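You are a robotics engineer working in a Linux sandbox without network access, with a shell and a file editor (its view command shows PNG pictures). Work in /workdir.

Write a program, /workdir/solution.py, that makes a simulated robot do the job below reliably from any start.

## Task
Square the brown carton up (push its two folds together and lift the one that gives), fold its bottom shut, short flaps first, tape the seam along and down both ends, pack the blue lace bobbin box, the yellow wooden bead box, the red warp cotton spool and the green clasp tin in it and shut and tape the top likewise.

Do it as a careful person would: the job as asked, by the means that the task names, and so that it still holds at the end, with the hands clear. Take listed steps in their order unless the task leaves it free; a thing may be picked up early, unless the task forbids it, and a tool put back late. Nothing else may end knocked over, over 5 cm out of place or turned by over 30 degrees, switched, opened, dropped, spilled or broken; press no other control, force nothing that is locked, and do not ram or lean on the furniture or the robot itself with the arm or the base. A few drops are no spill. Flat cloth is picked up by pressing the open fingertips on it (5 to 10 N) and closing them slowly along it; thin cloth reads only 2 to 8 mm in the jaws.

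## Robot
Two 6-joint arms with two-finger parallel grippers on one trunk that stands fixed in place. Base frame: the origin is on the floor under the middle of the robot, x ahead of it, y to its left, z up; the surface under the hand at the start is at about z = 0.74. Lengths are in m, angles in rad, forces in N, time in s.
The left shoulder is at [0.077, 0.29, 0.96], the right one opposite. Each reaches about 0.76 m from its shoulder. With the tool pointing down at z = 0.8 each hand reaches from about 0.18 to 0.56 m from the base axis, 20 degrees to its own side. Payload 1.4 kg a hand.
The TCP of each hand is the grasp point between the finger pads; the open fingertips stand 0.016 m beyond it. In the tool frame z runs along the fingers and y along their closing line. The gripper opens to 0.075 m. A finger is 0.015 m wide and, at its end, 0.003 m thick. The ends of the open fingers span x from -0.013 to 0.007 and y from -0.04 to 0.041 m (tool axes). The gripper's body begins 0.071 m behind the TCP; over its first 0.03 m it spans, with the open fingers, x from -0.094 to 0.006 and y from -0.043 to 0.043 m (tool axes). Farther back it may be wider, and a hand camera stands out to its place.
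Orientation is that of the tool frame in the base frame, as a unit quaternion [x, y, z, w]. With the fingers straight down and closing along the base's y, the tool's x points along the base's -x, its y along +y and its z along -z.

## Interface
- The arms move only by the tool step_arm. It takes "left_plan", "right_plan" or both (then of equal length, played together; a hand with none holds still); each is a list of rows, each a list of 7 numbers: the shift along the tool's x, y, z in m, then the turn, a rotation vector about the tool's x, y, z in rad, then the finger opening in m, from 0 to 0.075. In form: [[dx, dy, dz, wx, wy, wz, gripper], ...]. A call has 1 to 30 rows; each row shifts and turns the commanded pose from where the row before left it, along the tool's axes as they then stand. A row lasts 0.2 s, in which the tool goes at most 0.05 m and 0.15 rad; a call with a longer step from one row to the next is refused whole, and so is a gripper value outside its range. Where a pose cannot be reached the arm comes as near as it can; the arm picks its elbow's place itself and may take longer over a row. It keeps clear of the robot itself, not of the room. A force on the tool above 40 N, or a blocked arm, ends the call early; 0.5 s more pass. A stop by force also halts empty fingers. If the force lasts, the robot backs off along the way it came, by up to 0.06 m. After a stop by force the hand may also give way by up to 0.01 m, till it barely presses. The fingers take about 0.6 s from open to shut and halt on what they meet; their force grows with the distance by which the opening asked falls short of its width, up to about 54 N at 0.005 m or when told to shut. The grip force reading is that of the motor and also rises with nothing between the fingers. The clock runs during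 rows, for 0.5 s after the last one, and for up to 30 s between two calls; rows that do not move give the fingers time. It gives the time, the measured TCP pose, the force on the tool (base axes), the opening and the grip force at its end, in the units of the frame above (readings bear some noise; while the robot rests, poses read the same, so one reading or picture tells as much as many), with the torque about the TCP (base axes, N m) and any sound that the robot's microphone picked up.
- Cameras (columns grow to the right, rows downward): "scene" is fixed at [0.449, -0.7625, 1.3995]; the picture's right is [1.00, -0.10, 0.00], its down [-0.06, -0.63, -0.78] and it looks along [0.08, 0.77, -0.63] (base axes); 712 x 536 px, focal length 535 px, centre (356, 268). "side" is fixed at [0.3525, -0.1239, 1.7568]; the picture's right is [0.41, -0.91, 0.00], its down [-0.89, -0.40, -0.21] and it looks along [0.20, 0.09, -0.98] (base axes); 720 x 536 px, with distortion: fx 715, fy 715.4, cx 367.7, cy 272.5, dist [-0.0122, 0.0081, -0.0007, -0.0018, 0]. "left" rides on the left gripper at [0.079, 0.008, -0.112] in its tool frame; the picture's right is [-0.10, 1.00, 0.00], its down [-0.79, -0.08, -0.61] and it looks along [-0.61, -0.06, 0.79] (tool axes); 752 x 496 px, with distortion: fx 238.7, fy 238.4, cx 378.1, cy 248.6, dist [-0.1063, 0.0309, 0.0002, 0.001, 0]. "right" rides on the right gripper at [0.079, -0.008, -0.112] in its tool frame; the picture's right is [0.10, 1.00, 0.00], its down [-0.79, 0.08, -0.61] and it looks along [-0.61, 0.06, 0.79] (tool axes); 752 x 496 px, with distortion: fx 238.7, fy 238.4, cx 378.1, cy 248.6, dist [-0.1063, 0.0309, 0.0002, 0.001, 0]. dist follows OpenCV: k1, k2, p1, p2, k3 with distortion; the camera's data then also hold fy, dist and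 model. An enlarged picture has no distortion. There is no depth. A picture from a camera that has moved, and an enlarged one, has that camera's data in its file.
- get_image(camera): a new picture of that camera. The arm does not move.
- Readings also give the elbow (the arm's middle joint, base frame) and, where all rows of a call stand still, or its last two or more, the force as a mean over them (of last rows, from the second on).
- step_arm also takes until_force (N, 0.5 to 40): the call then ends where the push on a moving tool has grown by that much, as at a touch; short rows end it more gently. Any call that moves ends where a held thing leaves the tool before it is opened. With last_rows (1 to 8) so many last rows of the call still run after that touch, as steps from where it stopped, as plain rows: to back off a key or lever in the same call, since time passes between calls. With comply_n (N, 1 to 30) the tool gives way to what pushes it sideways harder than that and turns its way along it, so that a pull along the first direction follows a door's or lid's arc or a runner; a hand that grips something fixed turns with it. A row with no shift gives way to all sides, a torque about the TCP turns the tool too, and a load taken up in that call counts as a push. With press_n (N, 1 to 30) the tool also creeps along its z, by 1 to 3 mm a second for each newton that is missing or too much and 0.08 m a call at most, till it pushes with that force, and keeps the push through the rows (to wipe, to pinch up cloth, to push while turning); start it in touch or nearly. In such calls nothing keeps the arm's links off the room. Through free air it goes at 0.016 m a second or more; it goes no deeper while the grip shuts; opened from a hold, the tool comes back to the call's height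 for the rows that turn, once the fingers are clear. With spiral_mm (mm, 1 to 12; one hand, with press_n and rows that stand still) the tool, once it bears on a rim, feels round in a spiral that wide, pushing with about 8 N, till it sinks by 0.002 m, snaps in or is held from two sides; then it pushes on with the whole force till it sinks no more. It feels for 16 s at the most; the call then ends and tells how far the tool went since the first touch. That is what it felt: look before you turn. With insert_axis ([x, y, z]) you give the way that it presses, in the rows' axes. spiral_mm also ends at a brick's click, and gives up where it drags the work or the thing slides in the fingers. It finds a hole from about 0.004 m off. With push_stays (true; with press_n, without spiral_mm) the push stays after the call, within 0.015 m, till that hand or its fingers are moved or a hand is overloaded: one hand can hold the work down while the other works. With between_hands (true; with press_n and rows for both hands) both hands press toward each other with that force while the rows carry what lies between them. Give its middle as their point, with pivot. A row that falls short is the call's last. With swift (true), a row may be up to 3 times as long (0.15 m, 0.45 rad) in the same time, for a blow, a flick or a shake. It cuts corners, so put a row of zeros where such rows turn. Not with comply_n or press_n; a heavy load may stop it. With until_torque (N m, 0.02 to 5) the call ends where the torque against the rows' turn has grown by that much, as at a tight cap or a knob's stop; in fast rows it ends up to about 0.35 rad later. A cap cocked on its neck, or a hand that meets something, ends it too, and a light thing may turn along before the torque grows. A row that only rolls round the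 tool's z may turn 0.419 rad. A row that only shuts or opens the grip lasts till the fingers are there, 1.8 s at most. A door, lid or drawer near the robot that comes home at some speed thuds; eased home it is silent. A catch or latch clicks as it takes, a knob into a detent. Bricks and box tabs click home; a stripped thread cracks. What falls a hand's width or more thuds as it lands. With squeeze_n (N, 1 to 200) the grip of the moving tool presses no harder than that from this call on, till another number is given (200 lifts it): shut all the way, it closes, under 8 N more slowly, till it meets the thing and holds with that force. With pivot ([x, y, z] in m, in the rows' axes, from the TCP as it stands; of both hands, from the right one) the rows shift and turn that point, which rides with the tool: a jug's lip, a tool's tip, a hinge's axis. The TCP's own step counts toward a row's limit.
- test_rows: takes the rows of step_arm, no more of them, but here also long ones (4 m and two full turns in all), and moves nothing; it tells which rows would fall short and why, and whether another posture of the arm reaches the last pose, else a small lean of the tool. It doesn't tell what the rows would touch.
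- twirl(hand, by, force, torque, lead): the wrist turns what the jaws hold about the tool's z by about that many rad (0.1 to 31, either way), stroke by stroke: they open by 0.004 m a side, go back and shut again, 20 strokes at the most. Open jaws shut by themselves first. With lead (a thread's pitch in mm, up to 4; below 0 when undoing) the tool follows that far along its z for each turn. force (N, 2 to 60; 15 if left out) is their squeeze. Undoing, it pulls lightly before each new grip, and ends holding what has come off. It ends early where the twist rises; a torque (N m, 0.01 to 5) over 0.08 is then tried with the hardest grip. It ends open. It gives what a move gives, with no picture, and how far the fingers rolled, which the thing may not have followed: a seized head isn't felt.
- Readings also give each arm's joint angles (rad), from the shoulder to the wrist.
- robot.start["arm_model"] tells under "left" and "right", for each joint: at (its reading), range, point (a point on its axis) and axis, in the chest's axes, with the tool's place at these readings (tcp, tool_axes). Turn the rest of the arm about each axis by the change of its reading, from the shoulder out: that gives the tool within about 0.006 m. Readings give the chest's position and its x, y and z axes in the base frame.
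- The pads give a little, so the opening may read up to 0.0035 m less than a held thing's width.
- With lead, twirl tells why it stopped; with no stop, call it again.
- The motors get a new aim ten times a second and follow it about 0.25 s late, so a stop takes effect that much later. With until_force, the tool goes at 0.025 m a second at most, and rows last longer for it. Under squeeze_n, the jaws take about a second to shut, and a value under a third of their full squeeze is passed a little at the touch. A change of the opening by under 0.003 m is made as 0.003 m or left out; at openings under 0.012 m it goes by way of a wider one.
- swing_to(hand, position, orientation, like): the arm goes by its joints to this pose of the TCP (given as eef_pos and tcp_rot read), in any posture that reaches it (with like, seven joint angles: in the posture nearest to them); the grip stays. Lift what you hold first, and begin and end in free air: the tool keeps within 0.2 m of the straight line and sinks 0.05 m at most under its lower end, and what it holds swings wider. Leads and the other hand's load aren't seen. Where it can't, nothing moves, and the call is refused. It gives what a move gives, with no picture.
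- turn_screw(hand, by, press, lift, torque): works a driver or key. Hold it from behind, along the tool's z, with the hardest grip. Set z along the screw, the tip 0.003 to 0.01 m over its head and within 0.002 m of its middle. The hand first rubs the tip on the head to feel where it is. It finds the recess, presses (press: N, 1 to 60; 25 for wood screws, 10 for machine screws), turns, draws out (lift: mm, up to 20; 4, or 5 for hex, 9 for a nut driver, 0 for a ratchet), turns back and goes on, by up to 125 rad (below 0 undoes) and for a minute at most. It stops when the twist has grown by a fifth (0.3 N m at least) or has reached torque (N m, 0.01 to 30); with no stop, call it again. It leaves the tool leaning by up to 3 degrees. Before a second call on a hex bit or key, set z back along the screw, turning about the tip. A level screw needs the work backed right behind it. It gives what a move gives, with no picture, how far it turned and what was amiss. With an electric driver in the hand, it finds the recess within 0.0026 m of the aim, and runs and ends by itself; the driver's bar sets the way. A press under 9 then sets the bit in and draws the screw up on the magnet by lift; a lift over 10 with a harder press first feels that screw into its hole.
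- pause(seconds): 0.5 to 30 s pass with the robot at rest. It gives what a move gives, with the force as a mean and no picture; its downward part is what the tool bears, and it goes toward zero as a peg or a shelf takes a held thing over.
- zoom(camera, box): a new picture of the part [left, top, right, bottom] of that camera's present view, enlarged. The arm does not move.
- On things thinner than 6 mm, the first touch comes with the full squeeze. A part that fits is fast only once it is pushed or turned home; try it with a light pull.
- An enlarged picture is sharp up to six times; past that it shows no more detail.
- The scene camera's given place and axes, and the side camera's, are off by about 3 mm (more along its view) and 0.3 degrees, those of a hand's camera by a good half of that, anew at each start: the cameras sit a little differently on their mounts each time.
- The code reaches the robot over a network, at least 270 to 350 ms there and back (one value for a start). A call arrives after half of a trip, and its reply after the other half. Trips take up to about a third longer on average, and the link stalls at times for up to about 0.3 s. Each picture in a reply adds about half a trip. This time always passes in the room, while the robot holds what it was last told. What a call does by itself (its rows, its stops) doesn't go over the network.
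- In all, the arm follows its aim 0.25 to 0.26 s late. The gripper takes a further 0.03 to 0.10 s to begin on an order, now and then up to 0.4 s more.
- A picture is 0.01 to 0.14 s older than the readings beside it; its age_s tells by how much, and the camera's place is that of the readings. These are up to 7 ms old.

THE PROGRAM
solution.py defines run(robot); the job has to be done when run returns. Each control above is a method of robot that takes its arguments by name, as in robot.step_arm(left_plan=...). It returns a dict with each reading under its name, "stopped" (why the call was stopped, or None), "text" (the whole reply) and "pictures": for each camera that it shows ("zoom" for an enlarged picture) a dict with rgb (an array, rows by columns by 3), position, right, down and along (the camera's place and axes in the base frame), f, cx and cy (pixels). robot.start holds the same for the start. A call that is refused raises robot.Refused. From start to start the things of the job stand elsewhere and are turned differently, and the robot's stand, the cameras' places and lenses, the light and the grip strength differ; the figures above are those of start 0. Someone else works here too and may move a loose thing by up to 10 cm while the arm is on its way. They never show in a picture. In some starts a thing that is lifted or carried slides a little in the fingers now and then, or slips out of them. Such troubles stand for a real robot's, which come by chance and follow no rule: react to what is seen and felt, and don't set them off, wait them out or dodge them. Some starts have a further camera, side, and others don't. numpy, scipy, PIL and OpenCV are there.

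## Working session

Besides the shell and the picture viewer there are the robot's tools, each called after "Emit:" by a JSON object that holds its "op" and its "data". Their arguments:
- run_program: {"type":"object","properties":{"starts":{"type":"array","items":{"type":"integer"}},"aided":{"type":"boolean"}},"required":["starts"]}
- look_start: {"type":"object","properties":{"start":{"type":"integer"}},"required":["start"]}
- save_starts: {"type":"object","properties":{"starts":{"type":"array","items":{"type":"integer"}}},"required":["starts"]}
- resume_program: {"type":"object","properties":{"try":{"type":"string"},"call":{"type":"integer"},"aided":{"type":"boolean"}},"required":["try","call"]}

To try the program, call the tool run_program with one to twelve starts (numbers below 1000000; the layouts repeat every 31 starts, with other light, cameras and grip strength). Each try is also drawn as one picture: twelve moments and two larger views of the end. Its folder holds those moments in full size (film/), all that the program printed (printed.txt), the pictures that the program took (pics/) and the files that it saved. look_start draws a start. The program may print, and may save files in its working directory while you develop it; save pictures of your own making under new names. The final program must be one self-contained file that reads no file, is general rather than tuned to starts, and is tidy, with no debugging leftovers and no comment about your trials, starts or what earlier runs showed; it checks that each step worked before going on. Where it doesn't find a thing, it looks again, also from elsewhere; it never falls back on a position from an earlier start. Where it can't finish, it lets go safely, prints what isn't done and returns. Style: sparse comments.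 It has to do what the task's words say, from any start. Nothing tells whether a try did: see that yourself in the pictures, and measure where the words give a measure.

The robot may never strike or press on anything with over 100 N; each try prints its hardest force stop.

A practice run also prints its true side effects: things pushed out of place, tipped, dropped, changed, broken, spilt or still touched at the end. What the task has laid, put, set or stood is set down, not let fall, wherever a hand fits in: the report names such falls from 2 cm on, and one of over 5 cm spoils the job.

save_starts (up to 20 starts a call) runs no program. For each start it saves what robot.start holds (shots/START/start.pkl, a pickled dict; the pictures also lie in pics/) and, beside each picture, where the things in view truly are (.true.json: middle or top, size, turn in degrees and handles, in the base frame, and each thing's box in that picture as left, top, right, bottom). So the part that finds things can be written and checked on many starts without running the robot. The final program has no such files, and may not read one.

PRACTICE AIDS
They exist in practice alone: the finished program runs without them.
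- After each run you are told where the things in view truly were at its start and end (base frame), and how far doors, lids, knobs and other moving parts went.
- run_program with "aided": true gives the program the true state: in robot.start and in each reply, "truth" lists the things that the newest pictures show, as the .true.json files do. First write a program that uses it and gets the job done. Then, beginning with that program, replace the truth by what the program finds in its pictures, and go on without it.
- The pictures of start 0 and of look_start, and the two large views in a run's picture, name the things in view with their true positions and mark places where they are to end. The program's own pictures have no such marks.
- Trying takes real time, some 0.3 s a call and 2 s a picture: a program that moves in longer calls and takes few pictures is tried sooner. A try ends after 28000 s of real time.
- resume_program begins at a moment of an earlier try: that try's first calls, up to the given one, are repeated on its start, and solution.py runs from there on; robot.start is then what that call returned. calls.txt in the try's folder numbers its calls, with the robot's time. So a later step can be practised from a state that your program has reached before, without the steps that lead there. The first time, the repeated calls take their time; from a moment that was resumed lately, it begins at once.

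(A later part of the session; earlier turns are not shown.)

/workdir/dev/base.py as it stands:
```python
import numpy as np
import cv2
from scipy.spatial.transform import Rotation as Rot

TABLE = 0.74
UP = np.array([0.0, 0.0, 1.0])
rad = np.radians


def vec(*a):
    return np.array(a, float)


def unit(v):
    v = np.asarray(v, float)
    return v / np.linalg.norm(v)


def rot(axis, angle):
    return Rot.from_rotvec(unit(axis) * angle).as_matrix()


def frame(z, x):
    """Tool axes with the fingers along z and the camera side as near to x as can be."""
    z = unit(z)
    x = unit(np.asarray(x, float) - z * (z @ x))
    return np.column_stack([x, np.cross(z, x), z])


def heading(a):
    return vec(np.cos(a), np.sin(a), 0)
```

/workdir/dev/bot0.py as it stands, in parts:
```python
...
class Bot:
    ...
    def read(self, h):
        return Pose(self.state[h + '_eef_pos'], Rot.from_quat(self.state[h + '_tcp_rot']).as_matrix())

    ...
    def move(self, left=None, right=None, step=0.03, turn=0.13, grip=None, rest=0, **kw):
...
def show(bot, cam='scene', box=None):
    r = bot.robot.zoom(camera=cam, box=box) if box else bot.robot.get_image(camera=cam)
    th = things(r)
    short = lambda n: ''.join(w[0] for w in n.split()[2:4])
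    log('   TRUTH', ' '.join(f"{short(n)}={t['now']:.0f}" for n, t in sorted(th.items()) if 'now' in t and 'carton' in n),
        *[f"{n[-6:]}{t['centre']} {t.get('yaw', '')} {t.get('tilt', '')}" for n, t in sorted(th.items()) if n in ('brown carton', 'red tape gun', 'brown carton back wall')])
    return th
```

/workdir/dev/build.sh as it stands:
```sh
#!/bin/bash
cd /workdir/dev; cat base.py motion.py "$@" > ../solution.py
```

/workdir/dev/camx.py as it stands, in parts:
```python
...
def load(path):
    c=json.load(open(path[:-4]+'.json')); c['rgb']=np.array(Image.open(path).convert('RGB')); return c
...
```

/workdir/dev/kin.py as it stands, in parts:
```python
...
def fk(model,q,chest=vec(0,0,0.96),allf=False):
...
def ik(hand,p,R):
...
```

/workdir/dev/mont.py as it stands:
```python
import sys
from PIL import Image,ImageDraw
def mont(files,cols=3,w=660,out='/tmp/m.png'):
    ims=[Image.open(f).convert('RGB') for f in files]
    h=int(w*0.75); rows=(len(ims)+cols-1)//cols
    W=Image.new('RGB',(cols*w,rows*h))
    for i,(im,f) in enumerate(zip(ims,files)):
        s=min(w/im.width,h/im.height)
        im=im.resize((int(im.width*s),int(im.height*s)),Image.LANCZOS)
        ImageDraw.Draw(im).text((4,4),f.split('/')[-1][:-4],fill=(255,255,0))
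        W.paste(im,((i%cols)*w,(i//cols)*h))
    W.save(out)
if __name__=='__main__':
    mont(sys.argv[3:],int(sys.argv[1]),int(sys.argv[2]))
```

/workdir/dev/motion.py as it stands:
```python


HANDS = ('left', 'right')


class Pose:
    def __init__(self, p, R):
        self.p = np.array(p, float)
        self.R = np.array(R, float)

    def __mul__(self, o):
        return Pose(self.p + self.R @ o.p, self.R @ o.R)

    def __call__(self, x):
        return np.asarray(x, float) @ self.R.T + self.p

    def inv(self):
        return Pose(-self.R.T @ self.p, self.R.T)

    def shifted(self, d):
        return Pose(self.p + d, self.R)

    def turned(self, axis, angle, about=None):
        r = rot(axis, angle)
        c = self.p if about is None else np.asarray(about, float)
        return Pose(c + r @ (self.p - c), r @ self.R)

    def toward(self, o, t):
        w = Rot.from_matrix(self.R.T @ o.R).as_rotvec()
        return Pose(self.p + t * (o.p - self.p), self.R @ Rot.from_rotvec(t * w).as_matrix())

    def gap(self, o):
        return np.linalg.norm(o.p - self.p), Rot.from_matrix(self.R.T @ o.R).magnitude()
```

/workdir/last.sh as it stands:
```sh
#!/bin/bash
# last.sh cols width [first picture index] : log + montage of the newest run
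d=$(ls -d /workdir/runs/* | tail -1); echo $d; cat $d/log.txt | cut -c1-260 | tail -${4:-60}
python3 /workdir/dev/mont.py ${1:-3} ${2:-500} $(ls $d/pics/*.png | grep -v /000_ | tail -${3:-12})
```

```bash
cd /workdir; ./last.sh 4 400
```

```text
/workdir/runs/010_start27
t2.2 l [0.4744 0.1766 0.8547] e [-0.6  0.4  1.1] [ 0.1  0.2 -0.2] F [-5.   0.   0.6] o 0.0 
t2.2 r [ 0.4547 -0.2072  0.8573] e [-1.2 -1.1  1.5] [-0.3 -0.2 -0.4] F [-4.8 -0.1 -0.2] o 0.0 
t3.9 l [0.4762 0.1762 0.752 ] e [1.2 0.  3.4] [-0.2  0.2 -0.1] F [-2.4  0.6  5.3] o 0.0 
t3.9 r [ 0.4554 -0.2072  0.7555] e [-0.5 -1.1  1.7] [-0.3 -0.2 -0.4] F [0.8 0.5 0.7] o 0.0 
t6.1 l [0.4758 0.1677 0.7517] e [1.4 3.5 3.1] [ 0.1  0.  -0. ] F [3.3 6.3 5.6] o 0.0 
t6.1 r [ 0.4568 -0.1775  0.7551] e [-0.7 -3.4  1.3] [-0.9 -0.   0.1] F [-3.3 -1.7  1.6] o 0.0 
t8.2 l [0.4755 0.1668 0.752 ] e [1.3 6.6 3.4] [ 0.8 -0.  -0. ] F [-0.6  8.2  7.2] o 0.0 
t8.2 r [ 0.4574 -0.174   0.7557] e [ -0.7 -11.4  -2.6] [-3.  -0.   0.2] F [ 0.6 -3.6  0.6] o 0.0 
   TRUTH bb=0 bt=0 bw=178 fb=0 ft=0 lb=0 lt=0 lw=2 rb=-0 rt=-0 rw=2 k wall[0.462, -0.078, 0.75]  
t10.8 l [0.4751 0.1662 0.752 ] e [ 1.1 10.   3.4] [ 1.6 -0.2 -0.1] F [ 2.6 10.   8.9] o 0.0 
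t10.8 r [ 0.4562 -0.172   0.7574] e [ -2.4 -20.9  -5.8] [-5.8  0.3  0.8] F [-2.3 -8.  -1.6] o 0.0 
   TRUTH bb=0 bt=0 bw=178 fb=0 ft=0 lb=0 lt=0 lw=2 rb=-0 rt=-0 rw=2 k wall[0.461, -0.078, 0.751]  
t13.3 l [0.4748 0.1647 0.7517] e [ 1.  12.5  3.1] [ 2.  -0.1 -0.2] F [ 2.6 12.1 10.3] o 0.0 
t13.3 r [ 0.4535 -0.1716  0.7605] e [ -5.7 -31.9  -8. ] [-8.6  0.6  1.5] F [ -1.6 -11.6  -0.1] o 0.0 
   TRUTH bb=0 bt=0 bw=178 fb=0 ft=0 lb=0 lt=0 lw=2 rb=-0 rt=-0 rw=2 k wall[0.459, -0.079, 0.753]  
t15.8 l [0.4748 0.1641 0.7518] e [ 1.2 15.9  3.2] [ 3.1 -0.3 -0.4] F [-1.  13.9 13.6] o 0.0 
t15.8 r [ 0.4537 -0.1702  0.7628] e [ -6.1 -41.7 -11.4] [-11.4   0.6   1.7] F [  3.4 -13.1  -1.2] o 0.0 
   TRUTH bb=0 bt=0 bw=175 fb=0 ft=0 lb=0 lt=0 lw=5 rb=-0 rt=-0 rw=5 k wall[0.459, -0.079, 0.756]  
t18.4 l [0.4746 0.164  0.7519] e [ 1.2 19.8  3.3] [ 3.7 -0.4 -0.4] F [ 2.6 16.1 14.2] o 0.0 
t18.4 r [ 0.4521 -0.168   0.7654] e [ -8.2 -50.6 -15. ] [-13.9   0.6   1.7] F [  3.4 -15.6  -0.7] o 0.0 
   TRUTH bb=0 bt=0 bw=174 fb=0 ft=0 lb=0 lt=0 lw=6 rb=-0 rt=-0 rw=6 k wall[0.457, -0.078, 0.759]  
t21.0 l [0.4749 0.1636 0.7517] e [ 1.7 23.4  3.1] [ 4.8 -0.4 -0.5] F [-1.  18.3 16.6] o 0.0 
t21.0 r [ 0.4511 -0.1667  0.7681] e [ -9.8 -60.2 -18.9] [-16.6   0.6   1.8] F [  3.5 -17.5   0.2] o 0.0 
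   TRUTH bb=0 bt=0 bw=173 fb=0 ft=0 lb=0 lt=0 lw=7 rb=-0 rt=-0 rw=7 k wall[0.456, -0.077, 0.762]  
   TRUTH bb=0 bt=0 bw=173 fb=0 ft=0 lb=0 lt=0 lw=7 rb=-0 rt=-0 rw=7 k wall[0.456, -0.077, 0.762]  
```

View /tmp/m.png

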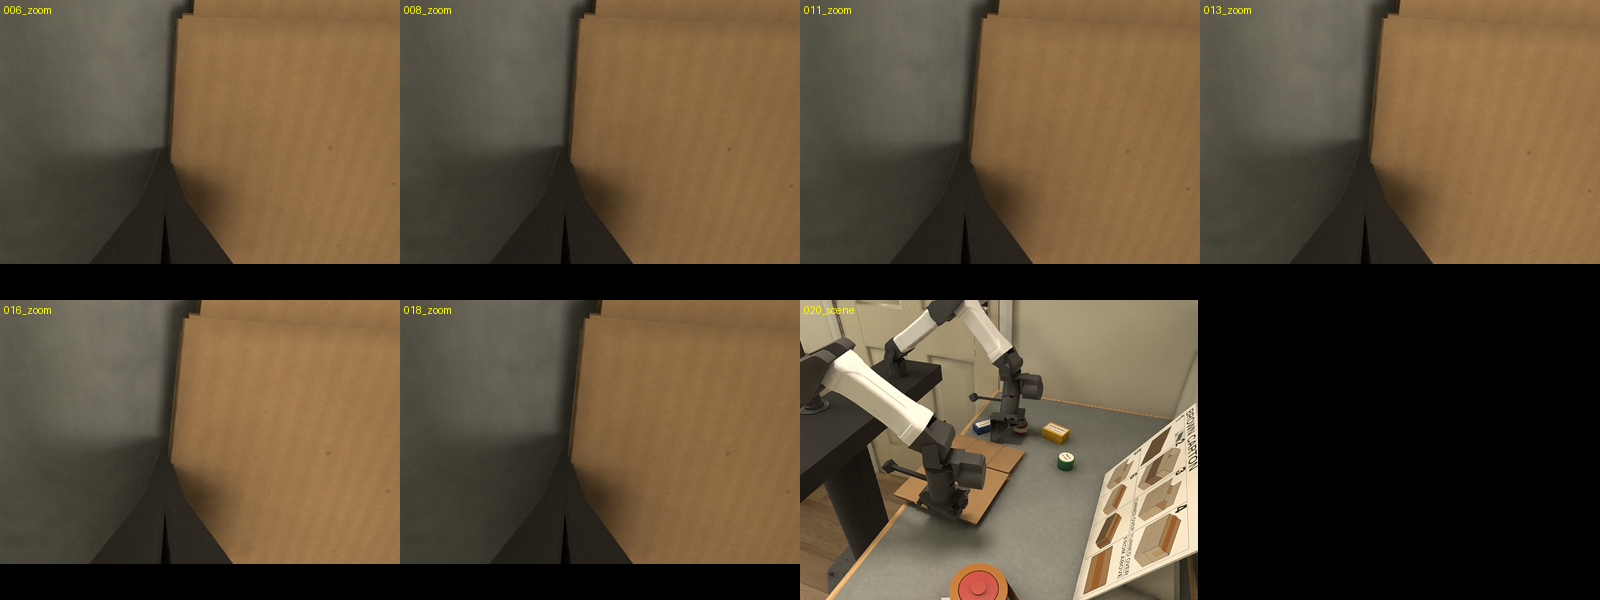

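```bash
cd /workdir/dev; cat > stiff.py <<'E'
import pickle,sys
from kin import *
np.set_printoptions(precision=2,suppress=True,linewidth=200)
model=pickle.load(open('/workdir/shots/0/start.pkl','rb'))['arm_model']
for cmd,st in pickle.load(open(sys.argv[1]+'/rec.pkl','rb')):
    for h in sys.argv[2:]:
        q=np.array(st[h+'_joint angles']); P,Q,pts=fk(model[h],q,allf=True)
        qc,_=ik(h,*cmd[h]); F=np.array(st[h+'_ft_force']);M=np.array(st[h+'_moment'])
        tau=np.array([a@(np.cross(P-p,F)+M) for i,(p,a) in enumerate(pts) if i!=2])
        dq=np.delete(q,2)-qc
        print(h[0],'dq mrad',np.round(dq*1000),'tau',tau,'k',np.round(tau/dq))
E
python3 stiff.py ../runs/010_start27 right;python3 stiff.py ../runs/010_start27 left | tail -3; tail -4 ../runs/010_start27/calls.txt
cat > resume.py <<'E'
"""resume.py TRY TIME: prints the commanded poses of that moment as python"""
import pickle,sys,numpy as np
rec=pickle.load(open(f'/workdir/runs/{sys.argv[1]}/rec.pkl','rb'))
cmd,st=min(rec,key=lambda r:abs(r[1]['time']-float(sys.argv[2])))
print('CMD = {'+', '.join(f"'{h}': Pose({p.tolist()}, {R.tolist()})" for h,(p,R) in cmd.items())+'}')
E
python3 resume.py 010_start27 21.0 > cmd.py
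cat > exp3.py <<'E'


def run(robot):
    b = Bot(robot); b.cmd = CMD
    u = heading(rad(-94)); v = np.cross(UP, u)
    o = vec(0.467, 0.062, TABLE)
    def tip(p, R): return Pose(p - 0.016 * R[:, 2], R)
    L = b.read('left')
    def arc(a, push):
        p = o + 0.1 * u + 0.14 * (np.cos(rad(a)) * u + np.sin(rad(a)) * UP) - 0.008 * UP
        return tip(p - push * u, frame(-UP - np.tan(rad(12)) * u, -v))
    b.move([L.shifted(0.008 * u - 0.003 * UP)], [arc(14, 0.03), arc(20, 0.015)], step=0.006)
    show(b)
    for seq in ([30, 38, 45], [55, 65, 75], [85, 92], [100, 108]):
        b.move(right=[arc(a, 0.005) for a in seq], step=0.01)
        show(b)
    b.move(right=[arc(a, 0) for a in (100, 90, 80, 70, 60)], step=0.01)
    show(b)
    b.move(right=b.cmd['right'].shifted(0.08 * u + 0.05 * UP), step=0.01)
    show(b)
    robot.pause(seconds=5)
    show(b)
E
./build.sh bot0.py cmd.py exp3.py
```

```text
r dq mrad [ -0. -12.  12.  -5.   6.   6.] tau [ 0.36  0.5   1.4   1.06 -0.07  0.02] k [-2400.   -42.   119.  -215.   -12.     4.]
r dq mrad [-0. -8. 10. -3.  6.  6.] tau [ 0.12 -0.4  -0.4  -0.13 -0.04  0.03] k [-828.   52.  -42.   48.   -6.    6.]
r dq mrad [-2. -6.  4.  4. 14. -5.] tau [-0.24  0.13  1.04  0.94  0.16 -0.1 ] k [153. -22. 264. 211.  12.  20.]
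r dq mrad [ -6.   1.   1.  11.  50. -14.] tau [-1.48 -0.18 -0.02  0.09  0.64 -0.18] k [ 249. -130.  -14.    8.   13.   13.]
r dq mrad [ -8.   6.   0.  28.  94. -27.] tau [-2.88  1.39  1.71  0.85  1.31 -0.36] k [  349.   244. 10476.    30.    14.    14.]
r dq mrad [-12.   4.   5.  49. 141. -48.] tau [-4.32  0.84  1.5   0.96  1.84 -0.54] k [374. 204. 307.  20.  13.  11.]
r dq mrad [-16.   8.  -1.  67. 186. -61.] tau [-5.48  0.43  0.14 -0.09  2.38 -0.7 ] k [ 346.   57. -194.   -1.   13.   11.]
r dq mrad [-20.   3.   9.  76. 228. -73.] tau [-6.51  0.36  0.27  0.08  2.91 -0.75] k [324. 110.  29.   1.  13.  10.]
r dq mrad [-25.   1.  13.  93. 272. -87.] tau [-7.21  0.09  0.25  0.2   3.17 -0.87] k [285.  81.  19.   2.  12.  10.]
l dq mrad [-16. -12. -11.  40.  53. -29.] tau [-5.55 -5.   -1.55  1.07  0.78 -0.31] k [349. 412. 139.  27.  15.  11.]
l dq mrad [-21. -16.  -7.  45.  65. -36.] tau [-6.91 -5.97 -2.85  0.32  1.17 -0.46] k [323. 370. 392.   7.  18.  13.]
l dq mrad [-23. -16. -16.  58.  82. -42.] tau [-7.33 -6.16 -1.95  1.26  1.32 -0.53] k [320. 378. 122.  22.  16.  13.]
13 18.8 s zoom
14 21.0 s step_arm
15 21.3 s zoom
16 21.8 s get_image
```

Emit:
{"op": "resume_program", "data": {"try": "010_start27", "call": 14, "aided": true}}

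```text
start 27: the program ran to its end; ended at 49 s after 16 calls; force stops 0; side effects: carton left is still touched; picture: runs/011_start27/film.png
truly, at the start (base frame, m): blue lace bobbin box middle [0.439, 0.243, 0.754], turned -130.0 degrees; brown carton inside top [0.425, 0.058, 0.813], turned -93.0 degrees; yellow wooden bead box middle [0.662, 0.261, 0.758], turned -20.0 degrees; red warp cotton spool middle [0.544, 0.256, 0.761], turned 105.0 degrees; green clasp tin middle [0.721, 0.126, 0.757], turned -51.0 degrees; brown carton back bottom flap middle [0.376, -0.08, 0.75], turned to 0.0 degrees (shut 90.0, open 0.0); brown carton right bottom flap middle [0.378, -0.11, 0.744], turned to -0.0 degrees (shut 90.0, open 0.0); brown carton back wall middle [0.462, -0.084, 0.75], turned to 178.0 degrees (shut 90.0, open 0.0); brown carton right wall middle [0.46, -0.115, 0.744], turned to 2.0 degrees (shut 90.0, open 0.0); brown carton front bottom flap middle [0.384, 0.06, 0.741], turned to 0.0 degrees (shut 90.0, open 0.0); brown carton left bottom flap middle [0.389, 0.09, 0.747], turned to 0.0 degrees (shut 90.0, open 0.0); brown carton back top flap middle [0.547, -0.089, 0.75], turned to 0.0 degrees (shut 90.0, open 0.0); brown carton left wall middle [0.471, 0.085, 0.747], turned to 2.0 degrees (shut 90.0, open 0.0); brown carton right top flap middle [0.542, -0.119, 0.744], turned to -0.0 degrees (shut 90.0, open 0.0); brown carton front top flap middle [0.554, 0.051, 0.741], turned to 0.0 degrees (shut 90.0, open 0.0); brown carton left top flap middle [0.553, 0.081, 0.747], turned to 0.0 degrees (shut 90.0, open 0.0)
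truly, at the end (base frame, m): brown carton middle [0.462, 0.057, 0.742], turned -97.0 degrees; blue lace bobbin box middle [0.439, 0.243, 0.754], turned -130.0 degrees; brown carton inside top [0.418, 0.062, 0.813], turned -97.0 degrees; yellow wooden bead box middle [0.662, 0.261, 0.758], turned -20.0 degrees; red warp cotton spool middle [0.544, 0.256, 0.761], turned 105.0 degrees; green clasp tin middle [0.721, 0.126, 0.757], turned -51.0 degrees; brown carton left wall middle [0.469, 0.113, 0.798], turned to 50.3 degrees (shut 90.0, open 0.0); brown carton left top flap middle [0.55, 0.102, 0.798], turned to 1.3 degrees (shut 90.0, open 0.0); brown carton left bottom flap middle [0.387, 0.123, 0.798], turned to 0.0 degrees (shut 90.0, open 0.0); brown carton front top flap middle [0.547, 0.046, 0.742], turned to 0.2 degrees (shut 90.0, open 0.0); brown carton front bottom flap middle [0.377, 0.067, 0.742], turned to 0.4 degrees (shut 90.0, open 0.0); brown carton right wall middle [0.444, -0.088, 0.796], turned to 50.3 degrees (shut 90.0, open 0.0); brown carton right top flap middle [0.526, -0.098, 0.796], turned to -0.0 degrees (shut 90.0, open 0.0); brown carton back wall middle [0.451, -0.032, 0.853], turned to 129.7 degrees (shut 90.0, open 0.0); brown carton back top flap middle [0.536, -0.042, 0.853], turned to -1.1 degrees (shut 90.0, open 0.0); brown carton right bottom flap middle [0.363, -0.078, 0.796], turned to -0.0 degrees (shut 90.0, open 0.0)
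truly, parts that move: brown carton back bottom flap turns from 90 (shut) to 0 (open) degrees: 0 at the start, 0 to 0 on the way, 0 at the end; brown carton right bottom flap turns from 90 (shut) to 0 (open) degrees: -0 at the start, -0 to -0 on the way, -0 at the end; brown carton back wall turns from 90 (shut) to 0 (open) degrees: 178 at the start, 45 to 178 on the way, 129.7 at the end; brown carton right wall turns from 90 (shut) to 0 (open) degrees: 2 at the start, 2 to 135 on the way, 50.3 at the end; brown carton front bottom flap turns from 90 (shut) to 0 (open) degrees: 0 at the start, 0 to 0.4 on the way, 0.4 at the end; brown carton left bottom flap turns from 90 (shut) to 0 (open) degrees: 0 at the start, 0 to 0 on the way, 0 at the end; brown carton back top flap turns from 90 (shut) to 0 (open) degrees: 0 at the start, -1.1 to 0 on the way, -1.1 at the end; brown carton left wall turns from 90 (shut) to 0 (open) degrees: 2 at the start, 2 to 135 on the way, 50.3 at the end
```

```bash
cd /workdir; ./last.sh 4 450 8
```

```text
/workdir/runs/011_start27
t23.8 l [0.4757 0.1653 0.7525] e [1.5 9.9 4. ] [ 2.1 -0.5 -0.1] F [-2.   8.4 10. ] o 0.0 
t23.8 r [ 0.4493 -0.1712  0.7912] e [ -2.4 -13.9  -4.3] [-3.8  0.3  1.3] F [ 3.3 -2.5 -1.1] o 0.0 
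   TRUTH bb=0 bt=0 bw=172 fb=0 ft=0 lb=0 lt=0 lw=8 rb=-0 rt=-0 rw=8 k wall[0.456, -0.075, 0.778]  
t26.9 r [ 0.4456 -0.1587  0.8422] e [ -7.6 -23.9  -4.4] [-5.8  1.4  1.8] F [-3.6 -9.1  0.4] o 0.0 
   TRUTH bb=0 bt=0 bw=174 fb=0 ft=0 lb=0 lt=0 lw=6 rb=-0 rt=-0 rw=6 k wall[0.453, -0.067, 0.813]  
t30.1 r [ 0.4544 -0.0804  0.8824] e [-3.2 -8.2 -0.5] [-2.2  0.2  0.6] F [-5.6 -4.9  0.7] o 0.0 
   TRUTH bb=0 bt=0 bw=108 ft=0 lb=0 lt=0 lw=72 rb=-0 rt=-0 rw=72 carton[0.467, 0.059, 0.742] -95.0 0 k wall[0.463, 0.016, 0.878]  
t32.5 r [ 0.4603 -0.0368  0.8874] e [-0.2 -5.6 -0.2] [-1.2 -0.2  0.5] F [-6.8 -5.4 -0.5] o 0.0 
   TRUTH bb=0 bt=0 bw=90 ft=0 lb=0 lt=0 lw=90 rb=-0 rt=-0 rw=90 carton[0.468, 0.059, 0.743] -94.0 1 k wall[0.468, 0.059, 0.886]  
t34.8 r [0.4959 0.0062 0.8859] e [32.7 -0.9  5.1] [ 0.2 -8.9  1.6] F [-11.2 -15.    9.6] o 0.0 
   TRUTH bt=-1 bw=45 fb=0 ft=0 lb=0 lt=2 lw=135 rb=-0 rt=-0 rw=135 carton[0.472, 0.009, 0.753] -93.0 7 k wall[0.477, 0.095, 0.867]  
t39.1 r [ 0.4543 -0.1119  0.8671] e [-0.6 -1.  -1.8] [-0.5  0.2 -0.1] F [5.2 2.  0.9] o 0.0 
   TRUTH bb=0 bt=-1 bw=132 ft=0 lb=0 lt=1 lw=48 rb=-0 rt=-0 rw=48 carton[0.462, 0.058, 0.741] -97.0 0 k wall[0.451, -0.036, 0.848]  
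t42.4 r [ 0.45   -0.1918  0.9163] e [ 0.7 -1.1 -2.6] [-0.4  0.2 -0.2] F [ 0.6  0.5 -0.9] o 0.0 
   TRUTH bt=-1 bw=130 fb=0 ft=0 lb=0 lt=1 lw=50 rb=-0 rt=-0 rw=50 carton[0.462, 0.057, 0.742] -97.0 0 k wall[0.451, -0.032, 0.853]  
   TRUTH bt=-1 bw=130 fb=0 ft=0 lb=0 lt=1 lw=50 rb=-0 rt=-0 rw=50 carton[0.462, 0.057, 0.742] -97.0 0 k wall[0.451, -0.032, 0.853]  
```

View /tmp/m.png

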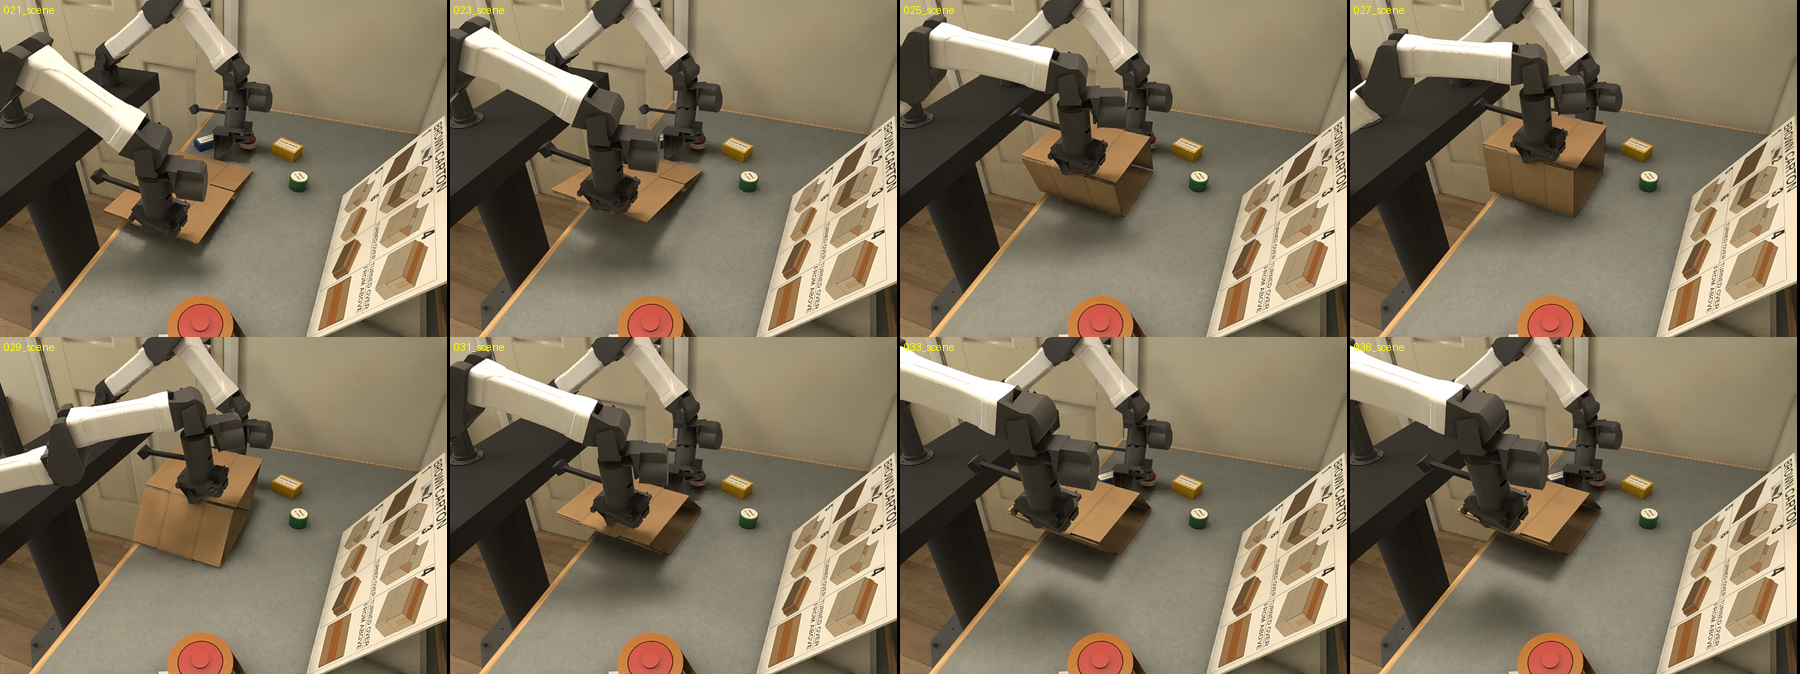

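```bash
cd /workdir/dev; cat ../runs/011_start27/calls.txt | tr '\n' ';' | cut -c1-700; python3 resume.py 011_start27 32.5 > cmd.py
cat > exp3.py <<'E'


def run(robot):
    b = Bot(robot); b.cmd = CMD
    u = heading(rad(-94)); v = np.cross(UP, u)
    o = vec(0.468, 0.059, TABLE)
    def tip(p, R): return Pose(p - 0.016 * R[:, 2], R)
    R = b.cmd['right']
    b.move(right=R.shifted(0.06 * u - 0.02 * UP), step=0.005)
    show(b)
    b.move(right=R.shifted(0.15 * u - 0.02 * UP), step=0.01)
    show(b)
    robot.pause(seconds=3)
    show(b)
E
./build.sh bot0.py cmd.py exp3.py
```

```text
1 2.2 s step_arm;2 3.9 s step_arm;3 6.1 s step_arm;4 8.2 s step_arm;5 8.6 s zoom;6 10.8 s step_arm;7 11.1 s zoom;8 13.3 s step_arm;9 13.7 s zoom;10 15.8 s step_arm;11 16.2 s zoom;12 18.4 s step_arm;13 18.8 s zoom;14 21.0 s step_arm;15 23.8 s step_arm;16 24.2 s get_image;17 26.9 s step_arm;18 27.3 s get_image;19 30.1 s step_arm;20 30.5 s get_image;21 32.5 s step_arm;22 32.9 s get_image;23 34.8 s step_arm;24 35.1 s get_image;25 39.1 s step_arm;26 39.4 s get_image;27 42.4 s step_arm;28 42.8 s get_image;29 48.8 s pause;30 49.1 s get_image;
```

```bash
cd /workdir/dev; cat >> exp3.py <<'E'
    th = show(b)
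    c = np.array(th['brown carton back wall']['centre'])
    D = frame(-UP + 0.3 * v, -v)
    hinge = c - 0.05 * v
    b.move(left=b.cmd['left'].shifted(0.15 * UP - 0.08 * u))
    b.move(right=[b.cmd['right'].shifted(0.08 * UP), tip(hinge - 0.055 * v + 0.04 * UP, D)])
    def arc(a): return tip(hinge + 0.05 * (-np.cos(rad(a)) * v - np.sin(rad(a)) * UP), D)
    b.move(right=[arc(a) for a in (0, 15, 30, 45)], step=0.008)
    show(b)
    b.move(right=[arc(a) for a in (30, 10, -20)], step=0.008)
    show(b)
E
./build.sh bot0.py cmd.py exp3.py
```

```text
(no output)
```

Emit:
{"op": "resume_program", "data": {"try": "011_start27", "call": 21, "aided": true}}

```text
start 27: the program ran to its end; ended at 57 s after 13 calls; force stops 0; side effects: none; picture: runs/012_start27/film.png
truly, at the start (base frame, m): blue lace bobbin box middle [0.439, 0.243, 0.754], turned -130.0 degrees; brown carton inside top [0.425, 0.058, 0.813], turned -93.0 degrees; yellow wooden bead box middle [0.662, 0.261, 0.758], turned -20.0 degrees; red warp cotton spool middle [0.544, 0.256, 0.761], turned 105.0 degrees; green clasp tin middle [0.721, 0.126, 0.757], turned -51.0 degrees; brown carton back bottom flap middle [0.376, -0.08, 0.75], turned to 0.0 degrees (shut 90.0, open 0.0); brown carton right bottom flap middle [0.378, -0.11, 0.744], turned to -0.0 degrees (shut 90.0, open 0.0); brown carton back wall middle [0.462, -0.084, 0.75], turned to 178.0 degrees (shut 90.0, open 0.0); brown carton right wall middle [0.46, -0.115, 0.744], turned to 2.0 degrees (shut 90.0, open 0.0); brown carton front bottom flap middle [0.384, 0.06, 0.741], turned to 0.0 degrees (shut 90.0, open 0.0); brown carton left bottom flap middle [0.389, 0.09, 0.747], turned to 0.0 degrees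 (shut 90.0, open 0.0); brown carton back top flap middle [0.547, -0.089, 0.75], turned to 0.0 degrees (shut 90.0, open 0.0); brown carton left wall middle [0.471, 0.085, 0.747], turned to 2.0 degrees (shut 90.0, open 0.0); brown carton right top flap middle [0.542, -0.119, 0.744], turned to -0.0 degrees (shut 90.0, open 0.0); brown carton front top flap middle [0.554, 0.051, 0.741], turned to 0.0 degrees (shut 90.0, open 0.0); brown carton left top flap middle [0.553, 0.081, 0.747], turned to 0.0 degrees (shut 90.0, open 0.0)
truly, at the end (base frame, m): brown carton middle [0.473, 0.061, 0.741], turned -94.0 degrees; blue lace bobbin box middle [0.439, 0.243, 0.754], turned -130.0 degrees; brown carton inside top [0.428, 0.064, 0.813], turned -94.0 degrees; yellow wooden bead box middle [0.662, 0.261, 0.758], turned -20.0 degrees; red warp cotton spool middle [0.544, 0.256, 0.761], turned 105.0 degrees; green clasp tin middle [0.721, 0.126, 0.757], turned -51.0 degrees; brown carton back bottom flap middle [0.378, -0.066, 0.788], turned to 0.6 degrees (shut 90.0, open 0.0); brown carton right bottom flap middle [0.38, -0.1, 0.763], turned to -0.0 degrees (shut 90.0, open 0.0); brown carton back wall middle [0.464, -0.072, 0.788], turned to 162.1 degrees (shut 90.0, open 0.0); brown carton right wall middle [0.461, -0.106, 0.763], turned to 17.9 degrees (shut 90.0, open 0.0); brown carton front bottom flap middle [0.387, 0.067, 0.742], turned to 0.2 degrees (shut 90.0, open 0.0); brown carton left bottom flap middle [0.393, 0.1, 0.766], turned to 0.0 degrees (shut 90.0, open 0.0); brown carton left wall middle [0.475, 0.095, 0.766], turned to 17.9 degrees (shut 90.0, open 0.0); brown carton back top flap middle [0.549, -0.078, 0.788], turned to 0.0 degrees (shut 90.0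, open 0.0); brown carton right top flap middle [0.543, -0.111, 0.763], turned to -0.0 degrees (shut 90.0, open 0.0); brown carton left top flap middle [0.557, 0.089, 0.766], turned to 0.0 degrees (shut 90.0, open 0.0)
truly, parts that move: brown carton back bottom flap turns from 90 (shut) to 0 (open) degrees: 0 at the start, 0 to 0.6 on the way, 0.6 at the end; brown carton right bottom flap turns from 90 (shut) to 0 (open) degrees: -0 at the start, -0 to -0 on the way, -0 at the end; brown carton back wall turns from 90 (shut) to 0 (open) degrees: 178 at the start, 89.5 to 178 on the way, 162.1 at the end; brown carton right wall turns from 90 (shut) to 0 (open) degrees: 2 at the start, 2 to 90.5 on the way, 17.9 at the end; brown carton front bottom flap turns from 90 (shut) to 0 (open) degrees: 0 at the start, 0 to 0.2 on the way, 0.2 at the end; brown carton left bottom flap turns from 90 (shut) to 0 (open) degrees: 0 at the start, 0 to 0 on the way, 0 at the end; brown carton back top flap turns from 90 (shut) to 0 (open) degrees: 0 at the start, 0 to 0 on the way, 0 at the end; brown carton left wall turns from 90 (shut) to 0 (open) degrees: 2 at the start, 2 to 90.5 on the way, 17.9 at the end
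```

```bash
cd /workdir; ./last.sh 3 450 6
```

```text
/workdir/runs/012_start27
t36.0 r [ 0.4552 -0.0921  0.8656] e [-1.1 -1.  -2. ] [-1.   0.3 -0. ] F [5.3 0.6 1.1] o 0.0 
   TRUTH bb=0 bt=0 bw=112 ft=0 lb=0 lt=0 lw=68 rb=-0 rt=-0 rw=68 carton[0.468, 0.059, 0.742] -94.0 0 k wall[0.464, 0.006, 0.875]  
t39.2 r [ 0.4497 -0.1814  0.8667] e [-0.3 -0.6 -0.9] [-0.4  0.3 -0.1] F [4.2 0.4 0.7] o 0.0 
   TRUTH bb=0 bw=145 fb=0 ft=0 lb=0 lt=0 lw=35 rb=-0 rt=-0 rw=35 carton[0.468, 0.059, 0.741] -94.0 0 k wall[0.46, -0.055, 0.825]  
   TRUTH bb=0 bw=145 fb=0 ft=0 lb=0 lt=0 lw=35 rb=-0 rt=-0 rw=35 carton[0.468, 0.059, 0.741] -94.0 0 k wall[0.46, -0.055, 0.825]  
   TRUTH bb=0 bw=145 fb=0 ft=0 lb=0 lt=0 lw=35 rb=-0 rt=-0 rw=35 carton[0.468, 0.059, 0.741] -94.0 0 k wall[0.46, -0.055, 0.825]  
t46.7 l [0.4789 0.2355 0.8967] e [-0.9  0.3 -1.8] [0.3 0.2 0.1] F [ 0.4  0.3 -1.8] o 0.0 
t49.3 r [ 0.349  -0.0489  0.8819] e [-1.7 -1.5  1.6] [0.2 0.5 0.3] F [1.7 0.4 1.8] o 0.0 
t52.5 r [ 0.3688 -0.0505  0.8061] e [-1.5 -1.8  1.1] [-0.1  0.4 -0.2] F [-1.9 -1.6  0.7] o 0.0 
   TRUTH bb=1 bt=0 bw=164 fb=0 lb=0 lt=0 lw=16 rb=-0 rt=-0 rw=16 carton[0.473, 0.061, 0.741] -94.0 0 k wall[0.464, -0.073, 0.783]  
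t55.9 r [ 0.3582 -0.048   0.8569] e [-0.5 -0.1 -0.5] [0.1 0.2 0.2] F [-0.3  0.4 -2.1] o 0.0 
   TRUTH bb=1 bt=0 bw=162 fb=0 lb=0 lt=0 lw=18 rb=-0 rt=-0 rw=18 carton[0.473, 0.061, 0.741] -94.0 0 k wall[0.464, -0.072, 0.788]  
```

View /tmp/m.png

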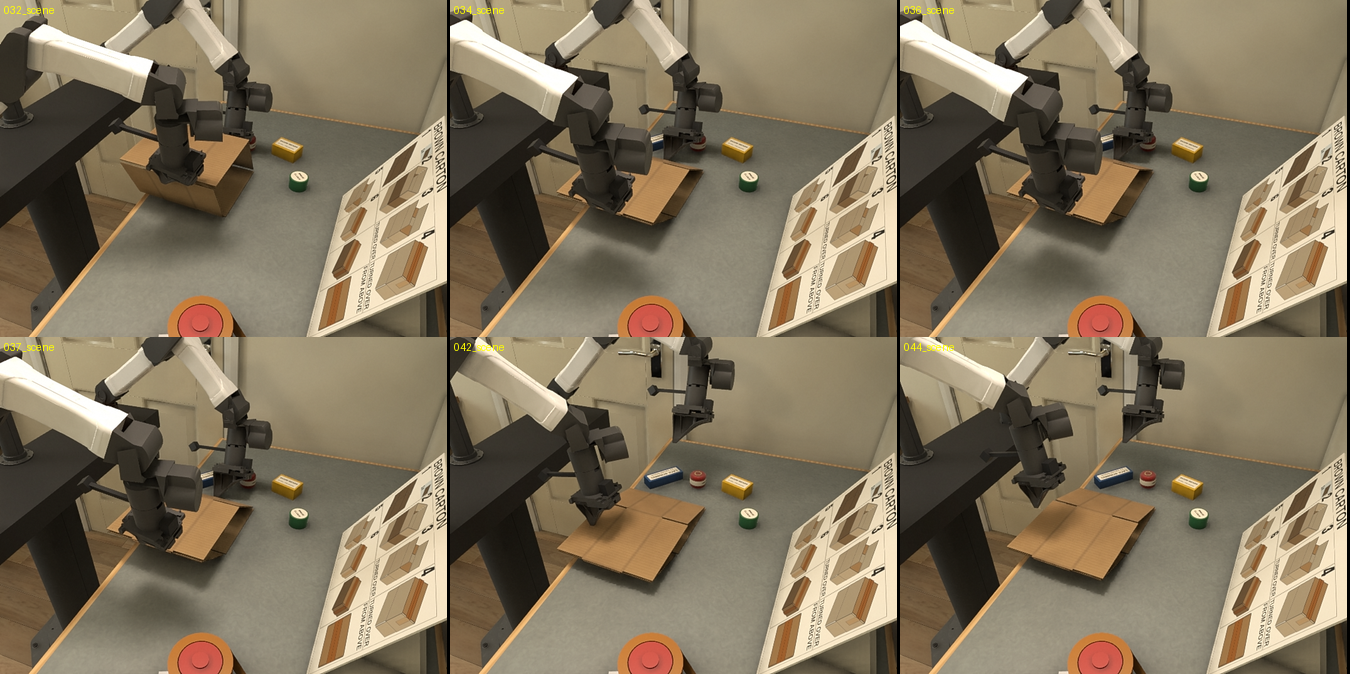

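```bash
cd /workdir/dev; cat ../runs/012_start27/calls.txt | tail -n +21 | tr '\n' ';' ; python3 resume.py 012_start27 39.2 > cmd.py
cat > exp3.py <<'E'


def run(robot):
    b = Bot(robot); b.cmd = CMD
    u = heading(rad(-94)); v = np.cross(UP, u)
    o = vec(0.468, 0.059, TABLE)
    w = 0.045
    def cradle(deg, shift=0.0, press=0.0, back=0.0):
        t = rad(deg); e = max(t / 2, rad(38))
        C = o + (0.1 + shift) * u + 0.003 * UP + 0.14 * (np.cos(t) * u + np.sin(t) * UP) + 0.003 * (UP + u * np.tan(np.pi / 2 - t / 2).clip(0, 1))
        lo = w * np.cos(e) / np.sin(t); a = w * np.sin(e) + lo * np.cos(t)
        mid = C - 0.5 * (a * u + lo * (np.cos(t) * u + np.sin(t) * UP))
        z = -np.cos(e) * u - np.sin(e) * UP
        return Pose(mid - (0.016 + back) * z - press * UP, frame(z, -v))
    L = b.cmd['left']
    b.move(right=[b.cmd['right'].shifted(0.05 * u), cradle(35, back=0.07)], grip={'right': w})
    b.move(right=cradle(35, back=0.01), step=0.015)
    b.move(right=[cradle(a) for a in (45, 55, 65, 75, 85, 90)], step=0.012)
    show(b)
    b.move(L.shifted(0.08 * u), cradle(92, 0.08, 0.002), step=0.012)
    b.move(right=cradle(95, 0.08, 0.018), step=0.006)
    show(b)
    b.move(left=L.shifted(0.0 * u + 0.2 * UP))
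    show(b)
    b.move(right=[cradle(a, 0.08, 0.018) for a in (105, 115, 125, 135)], step=0.012)
    show(b)
    b.move(right=[cradle(a, 0.08, p) for a, p in ((145, 0.01), (155, 0.005))], step=0.012)
    show(b)
    b.move(right=[cradle(a, 0.08, 0.002) for a in (145, 135, 125, 115, 105)], step=0.012)
    show(b)
    b.move(right=cradle(100, 0.08, 0, 0.08), step=0.008)
    show(b)
E
./build.sh bot0.py cmd.py exp3.py
```

```text
21 32.5 s step_arm;22 36.0 s step_arm;23 36.4 s get_image;24 39.2 s step_arm;25 39.6 s get_image;26 43.6 s pause;27 44.0 s get_image;28 44.5 s get_image;29 46.7 s step_arm;30 49.3 s step_arm;31 52.5 s step_arm;32 53.1 s get_image;33 55.9 s step_arm;34 56.2 s get_image;
```

Emit:
{"op": "resume_program", "data": {"try": "012_start27", "call": 24, "aided": true}}

```text
start 27: the program ran to its end; ended at 65 s after 17 calls; force stops 2, the hardest at 40 N; side effects: none; picture: runs/013_start27/film.png
truly, at the start (base frame, m): blue lace bobbin box middle [0.439, 0.243, 0.754], turned -130.0 degrees; brown carton inside top [0.425, 0.058, 0.813], turned -93.0 degrees; yellow wooden bead box middle [0.662, 0.261, 0.758], turned -20.0 degrees; red warp cotton spool middle [0.544, 0.256, 0.761], turned 105.0 degrees; green clasp tin middle [0.721, 0.126, 0.757], turned -51.0 degrees; brown carton back bottom flap middle [0.376, -0.08, 0.75], turned to 0.0 degrees (shut 90.0, open 0.0); brown carton right bottom flap middle [0.378, -0.11, 0.744], turned to -0.0 degrees (shut 90.0, open 0.0); brown carton back wall middle [0.462, -0.084, 0.75], turned to 178.0 degrees (shut 90.0, open 0.0); brown carton right wall middle [0.46, -0.115, 0.744], turned to 2.0 degrees (shut 90.0, open 0.0); brown carton front bottom flap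 middle [0.384, 0.06, 0.741], turned to 0.0 degrees (shut 90.0, open 0.0); brown carton left bottom flap middle [0.389, 0.09, 0.747], turned to 0.0 degrees (shut 90.0, open 0.0); brown carton back top flap middle [0.547, -0.089, 0.75], turned to 0.0 degrees (shut 90.0, open 0.0); brown carton left wall middle [0.471, 0.085, 0.747], turned to 2.0 degrees (shut 90.0, open 0.0); brown carton right top flap middle [0.542, -0.119, 0.744], turned to -0.0 degrees (shut 90.0, open 0.0); brown carton front top flap middle [0.554, 0.051, 0.741], turned to 0.0 degrees (shut 90.0, open 0.0); brown carton left top flap middle [0.553, 0.081, 0.747], turned to 0.0 degrees (shut 90.0, open 0.0)
truly, at the end (base frame, m): brown carton middle [0.468, 0.04, 0.741], turned -93.0 degrees; blue lace bobbin box middle [0.439, 0.243, 0.754], turned -130.0 degrees; brown carton inside top [0.424, 0.042, 0.813], turned -93.0 degrees; yellow wooden bead box middle [0.662, 0.261, 0.758], turned -20.0 degrees; red warp cotton spool middle [0.544, 0.256, 0.761], turned 105.0 degrees; green clasp tin middle [0.721, 0.126, 0.757], turned -51.0 degrees; brown carton back wall middle [0.461, -0.094, 0.785], turned to 163.3 degrees (shut 90.0, open 0.0); brown carton right wall middle [0.459, -0.127, 0.762], turned to 16.7 degrees (shut 90.0, open 0.0); brown carton back bottom flap middle [0.376, -0.089, 0.785], turned to 0.0 degrees (shut 90.0, open 0.0); brown carton back top flap middle [0.546, -0.098, 0.785], turned to 0.0 degrees (shut 90.0, open 0.0); brown carton right bottom flap middle [0.377, -0.123, 0.762], turned to -0.0 degrees (shut 90.0, open 0.0); brown carton left wall middle [0.47, 0.073, 0.765], turned to 16.7 degrees (shut 90.0, open 0.0); brown carton right top flap middle [0.541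, -0.132, 0.762], turned to -0.0 degrees (shut 90.0, open 0.0); brown carton left bottom flap middle [0.388, 0.078, 0.765], turned to 0.0 degrees (shut 90.0, open 0.0); brown carton left top flap middle [0.552, 0.069, 0.765], turned to 0.0 degrees (shut 90.0, open 0.0); brown carton front bottom flap middle [0.383, 0.045, 0.742], turned to 0.2 degrees (shut 90.0, open 0.0)
truly, parts that move: brown carton back bottom flap turns from 90 (shut) to 0 (open) degrees: 0 at the start, 0 to 0 on the way, 0 at the end; brown carton right bottom flap turns from 90 (shut) to 0 (open) degrees: -0 at the start, -0 to -0 on the way, -0 at the end; brown carton back wall turns from 90 (shut) to 0 (open) degrees: 178 at the start, 89.5 to 178 on the way, 163.3 at the end; brown carton right wall turns from 90 (shut) to 0 (open) degrees: 2 at the start, 2 to 90.5 on the way, 16.7 at the end; brown carton front bottom flap turns from 90 (shut) to 0 (open) degrees: 0 at the start, 0 to 0.2 on the way, 0.2 at the end; brown carton left bottom flap turns from 90 (shut) to 0 (open) degrees: 0 at the start, 0 to 0 on the way, 0 at the end; brown carton back top flap turns from 90 (shut) to 0 (open) degrees: 0 at the start, 0 to 0 on the way, 0 at the end; brown carton left wall turns from 90 (shut) to 0 (open) degrees: 2 at the start, 2 to 90.5 on the way, 16.7 at the end
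```

```bash
cd /workdir; ./last.sh 4 450 8
```

```text
/workdir/runs/013_start27
t41.7 r [ 0.4525 -0.1622  0.8624] e [-0.1 -0.8  0.9] [-0.5  0.   0.1] F [-1.3 -0.8  2. ] o 0.0452 
t43.3 r [ 0.4576 -0.1444  0.8089] e [  1.7 -30.1 -15.7] [-9.1  0.2 -1.5] F [ -0.6 -22.7   7.2] o 0.0462 
t44.7 r [ 0.4579 -0.1368  0.811 ] e [ -3.2 -97.6 -70.4] [-1.9 -0.6 -1.4] F [ 0.2 -0.4  0.5] o 0.0452 ['stops so far: 1, the hardest at 40 N', 'stopped in row 3 (left hand): the force on the tool passed its limit at 40 N (the readings are from after the stop); 
   TRUTH bb=0 bt=0 bw=163 fb=0 lb=0 lt=0 lw=17 rb=-0 rt=-0 rw=17 carton[0.469, 0.066, 0.744] -93.0 1 k wall[0.462, -0.069, 0.784]  
t47.1 l [0.4759 0.1419 0.7535] e [ 7.2 66.3  5. ] [ 6.9 -1.4 -0.1] F [-1.6  1.   1.4] o 0.0 ['stops so far: 2, the hardest at 40 N', 'stopped in row 6 (left hand): the force on the tool passed its limit at 40 N (the readings are from after the stop); the comma
t47.1 r [ 0.4568 -0.1243  0.8489] e [  0.9  -9.7 -30.9] [-0.5 -0.6 -0.7] F [1.3 0.8 0.3] o 0.0452 ['stops so far: 2, the hardest at 40 N', 'stopped in row 6 (left hand): the force on the tool passed its limit at 40 N (the readings are from after the stop); the
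t48.8 r [ 0.4553 -0.1076  0.8608] e [-1.   0.4 -3.3] [ 0.5 -0.1  0.3] F [ 1.9 -0.5 -1.3] o 0.0452 ['stops so far: 2, the hardest at 40 N']
   TRUTH bb=0 bt=0 bw=159 fb=0 ft=0 lb=0 lt=0 lw=21 rb=-0 rt=-0 rw=21 carton[0.469, 0.035, 0.741] -94.0 0 k wall[0.46, -0.095, 0.795]  
t51.6 l [0.4741 0.155  0.9442] e [-0.1 -0.4 -4.3] [0.4 1.  0.1] F [ 0.8  0.4 -1.9] o 0.0 ['stops so far: 2, the hardest at 40 N']
   TRUTH bb=0 bt=0 bw=159 fb=0 ft=0 lb=0 lt=0 lw=21 rb=-0 rt=-0 rw=21 carton[0.468, 0.035, 0.741] -93.0 0 k wall[0.461, -0.095, 0.796]  
t54.5 r [ 0.4617 -0.0258  0.8332] e [-0.4 -0.2  0. ] [ 0.2 -0.2  0.2] F [-4.4 -1.7  0. ] o 0.0452 ['stops so far: 2, the hardest at 40 N']
   TRUTH bb=0 bt=0 bw=159 fb=0 ft=0 lb=0 lt=0 lw=21 rb=-0 rt=-0 rw=21 carton[0.468, 0.035, 0.741] -93.0 0 k wall[0.461, -0.095, 0.796]  
t56.7 r [0.4645 0.0033 0.8096] e [ 0.4  0.3 -1.3] [ 0.1 -0.2  0.1] F [-6.2 -3.6  1.4] o 0.0452 ['stops so far: 2, the hardest at 40 N']
   TRUTH bb=0 bt=0 bw=163 fb=0 ft=0 lb=0 lt=0 lw=17 rb=-0 rt=-0 rw=17 carton[0.468, 0.04, 0.741] -93.0 0 k wall[0.461, -0.094, 0.785]  
t60.3 r [ 0.4572 -0.0859  0.8746] e [-0.7  0.  -3.6] [-0.7  0.6 -0.4] F [ 5.2  0.4 -1.1] o 0.0452 ['stops so far: 2, the hardest at 40 N']
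   TRUTH bb=0 bt=0 bw=163 fb=0 ft=0 lb=0 lt=0 lw=17 rb=-0 rt=-0 rw=17 carton[0.468, 0.04, 0.741] -93.0 0 k wall[0.461, -0.094, 0.785]  
t64.0 r [ 0.4538 -0.1489  0.9395] e [ 0.3 -0.6 -3.5] [-0.2  0.4 -0.2] F [-1.5  0.3 -1.4] o 0.0452 ['stops so far: 2, the hardest at 40 N']
   TRUTH bb=0 bt=0 bw=163 fb=0 ft=0 lb=0 lt=0 lw=17 rb=-0 rt=-0 rw=17 carton[0.468, 0.04, 0.741] -93.0 0 k wall[0.461, -0.094, 0.785]  
```

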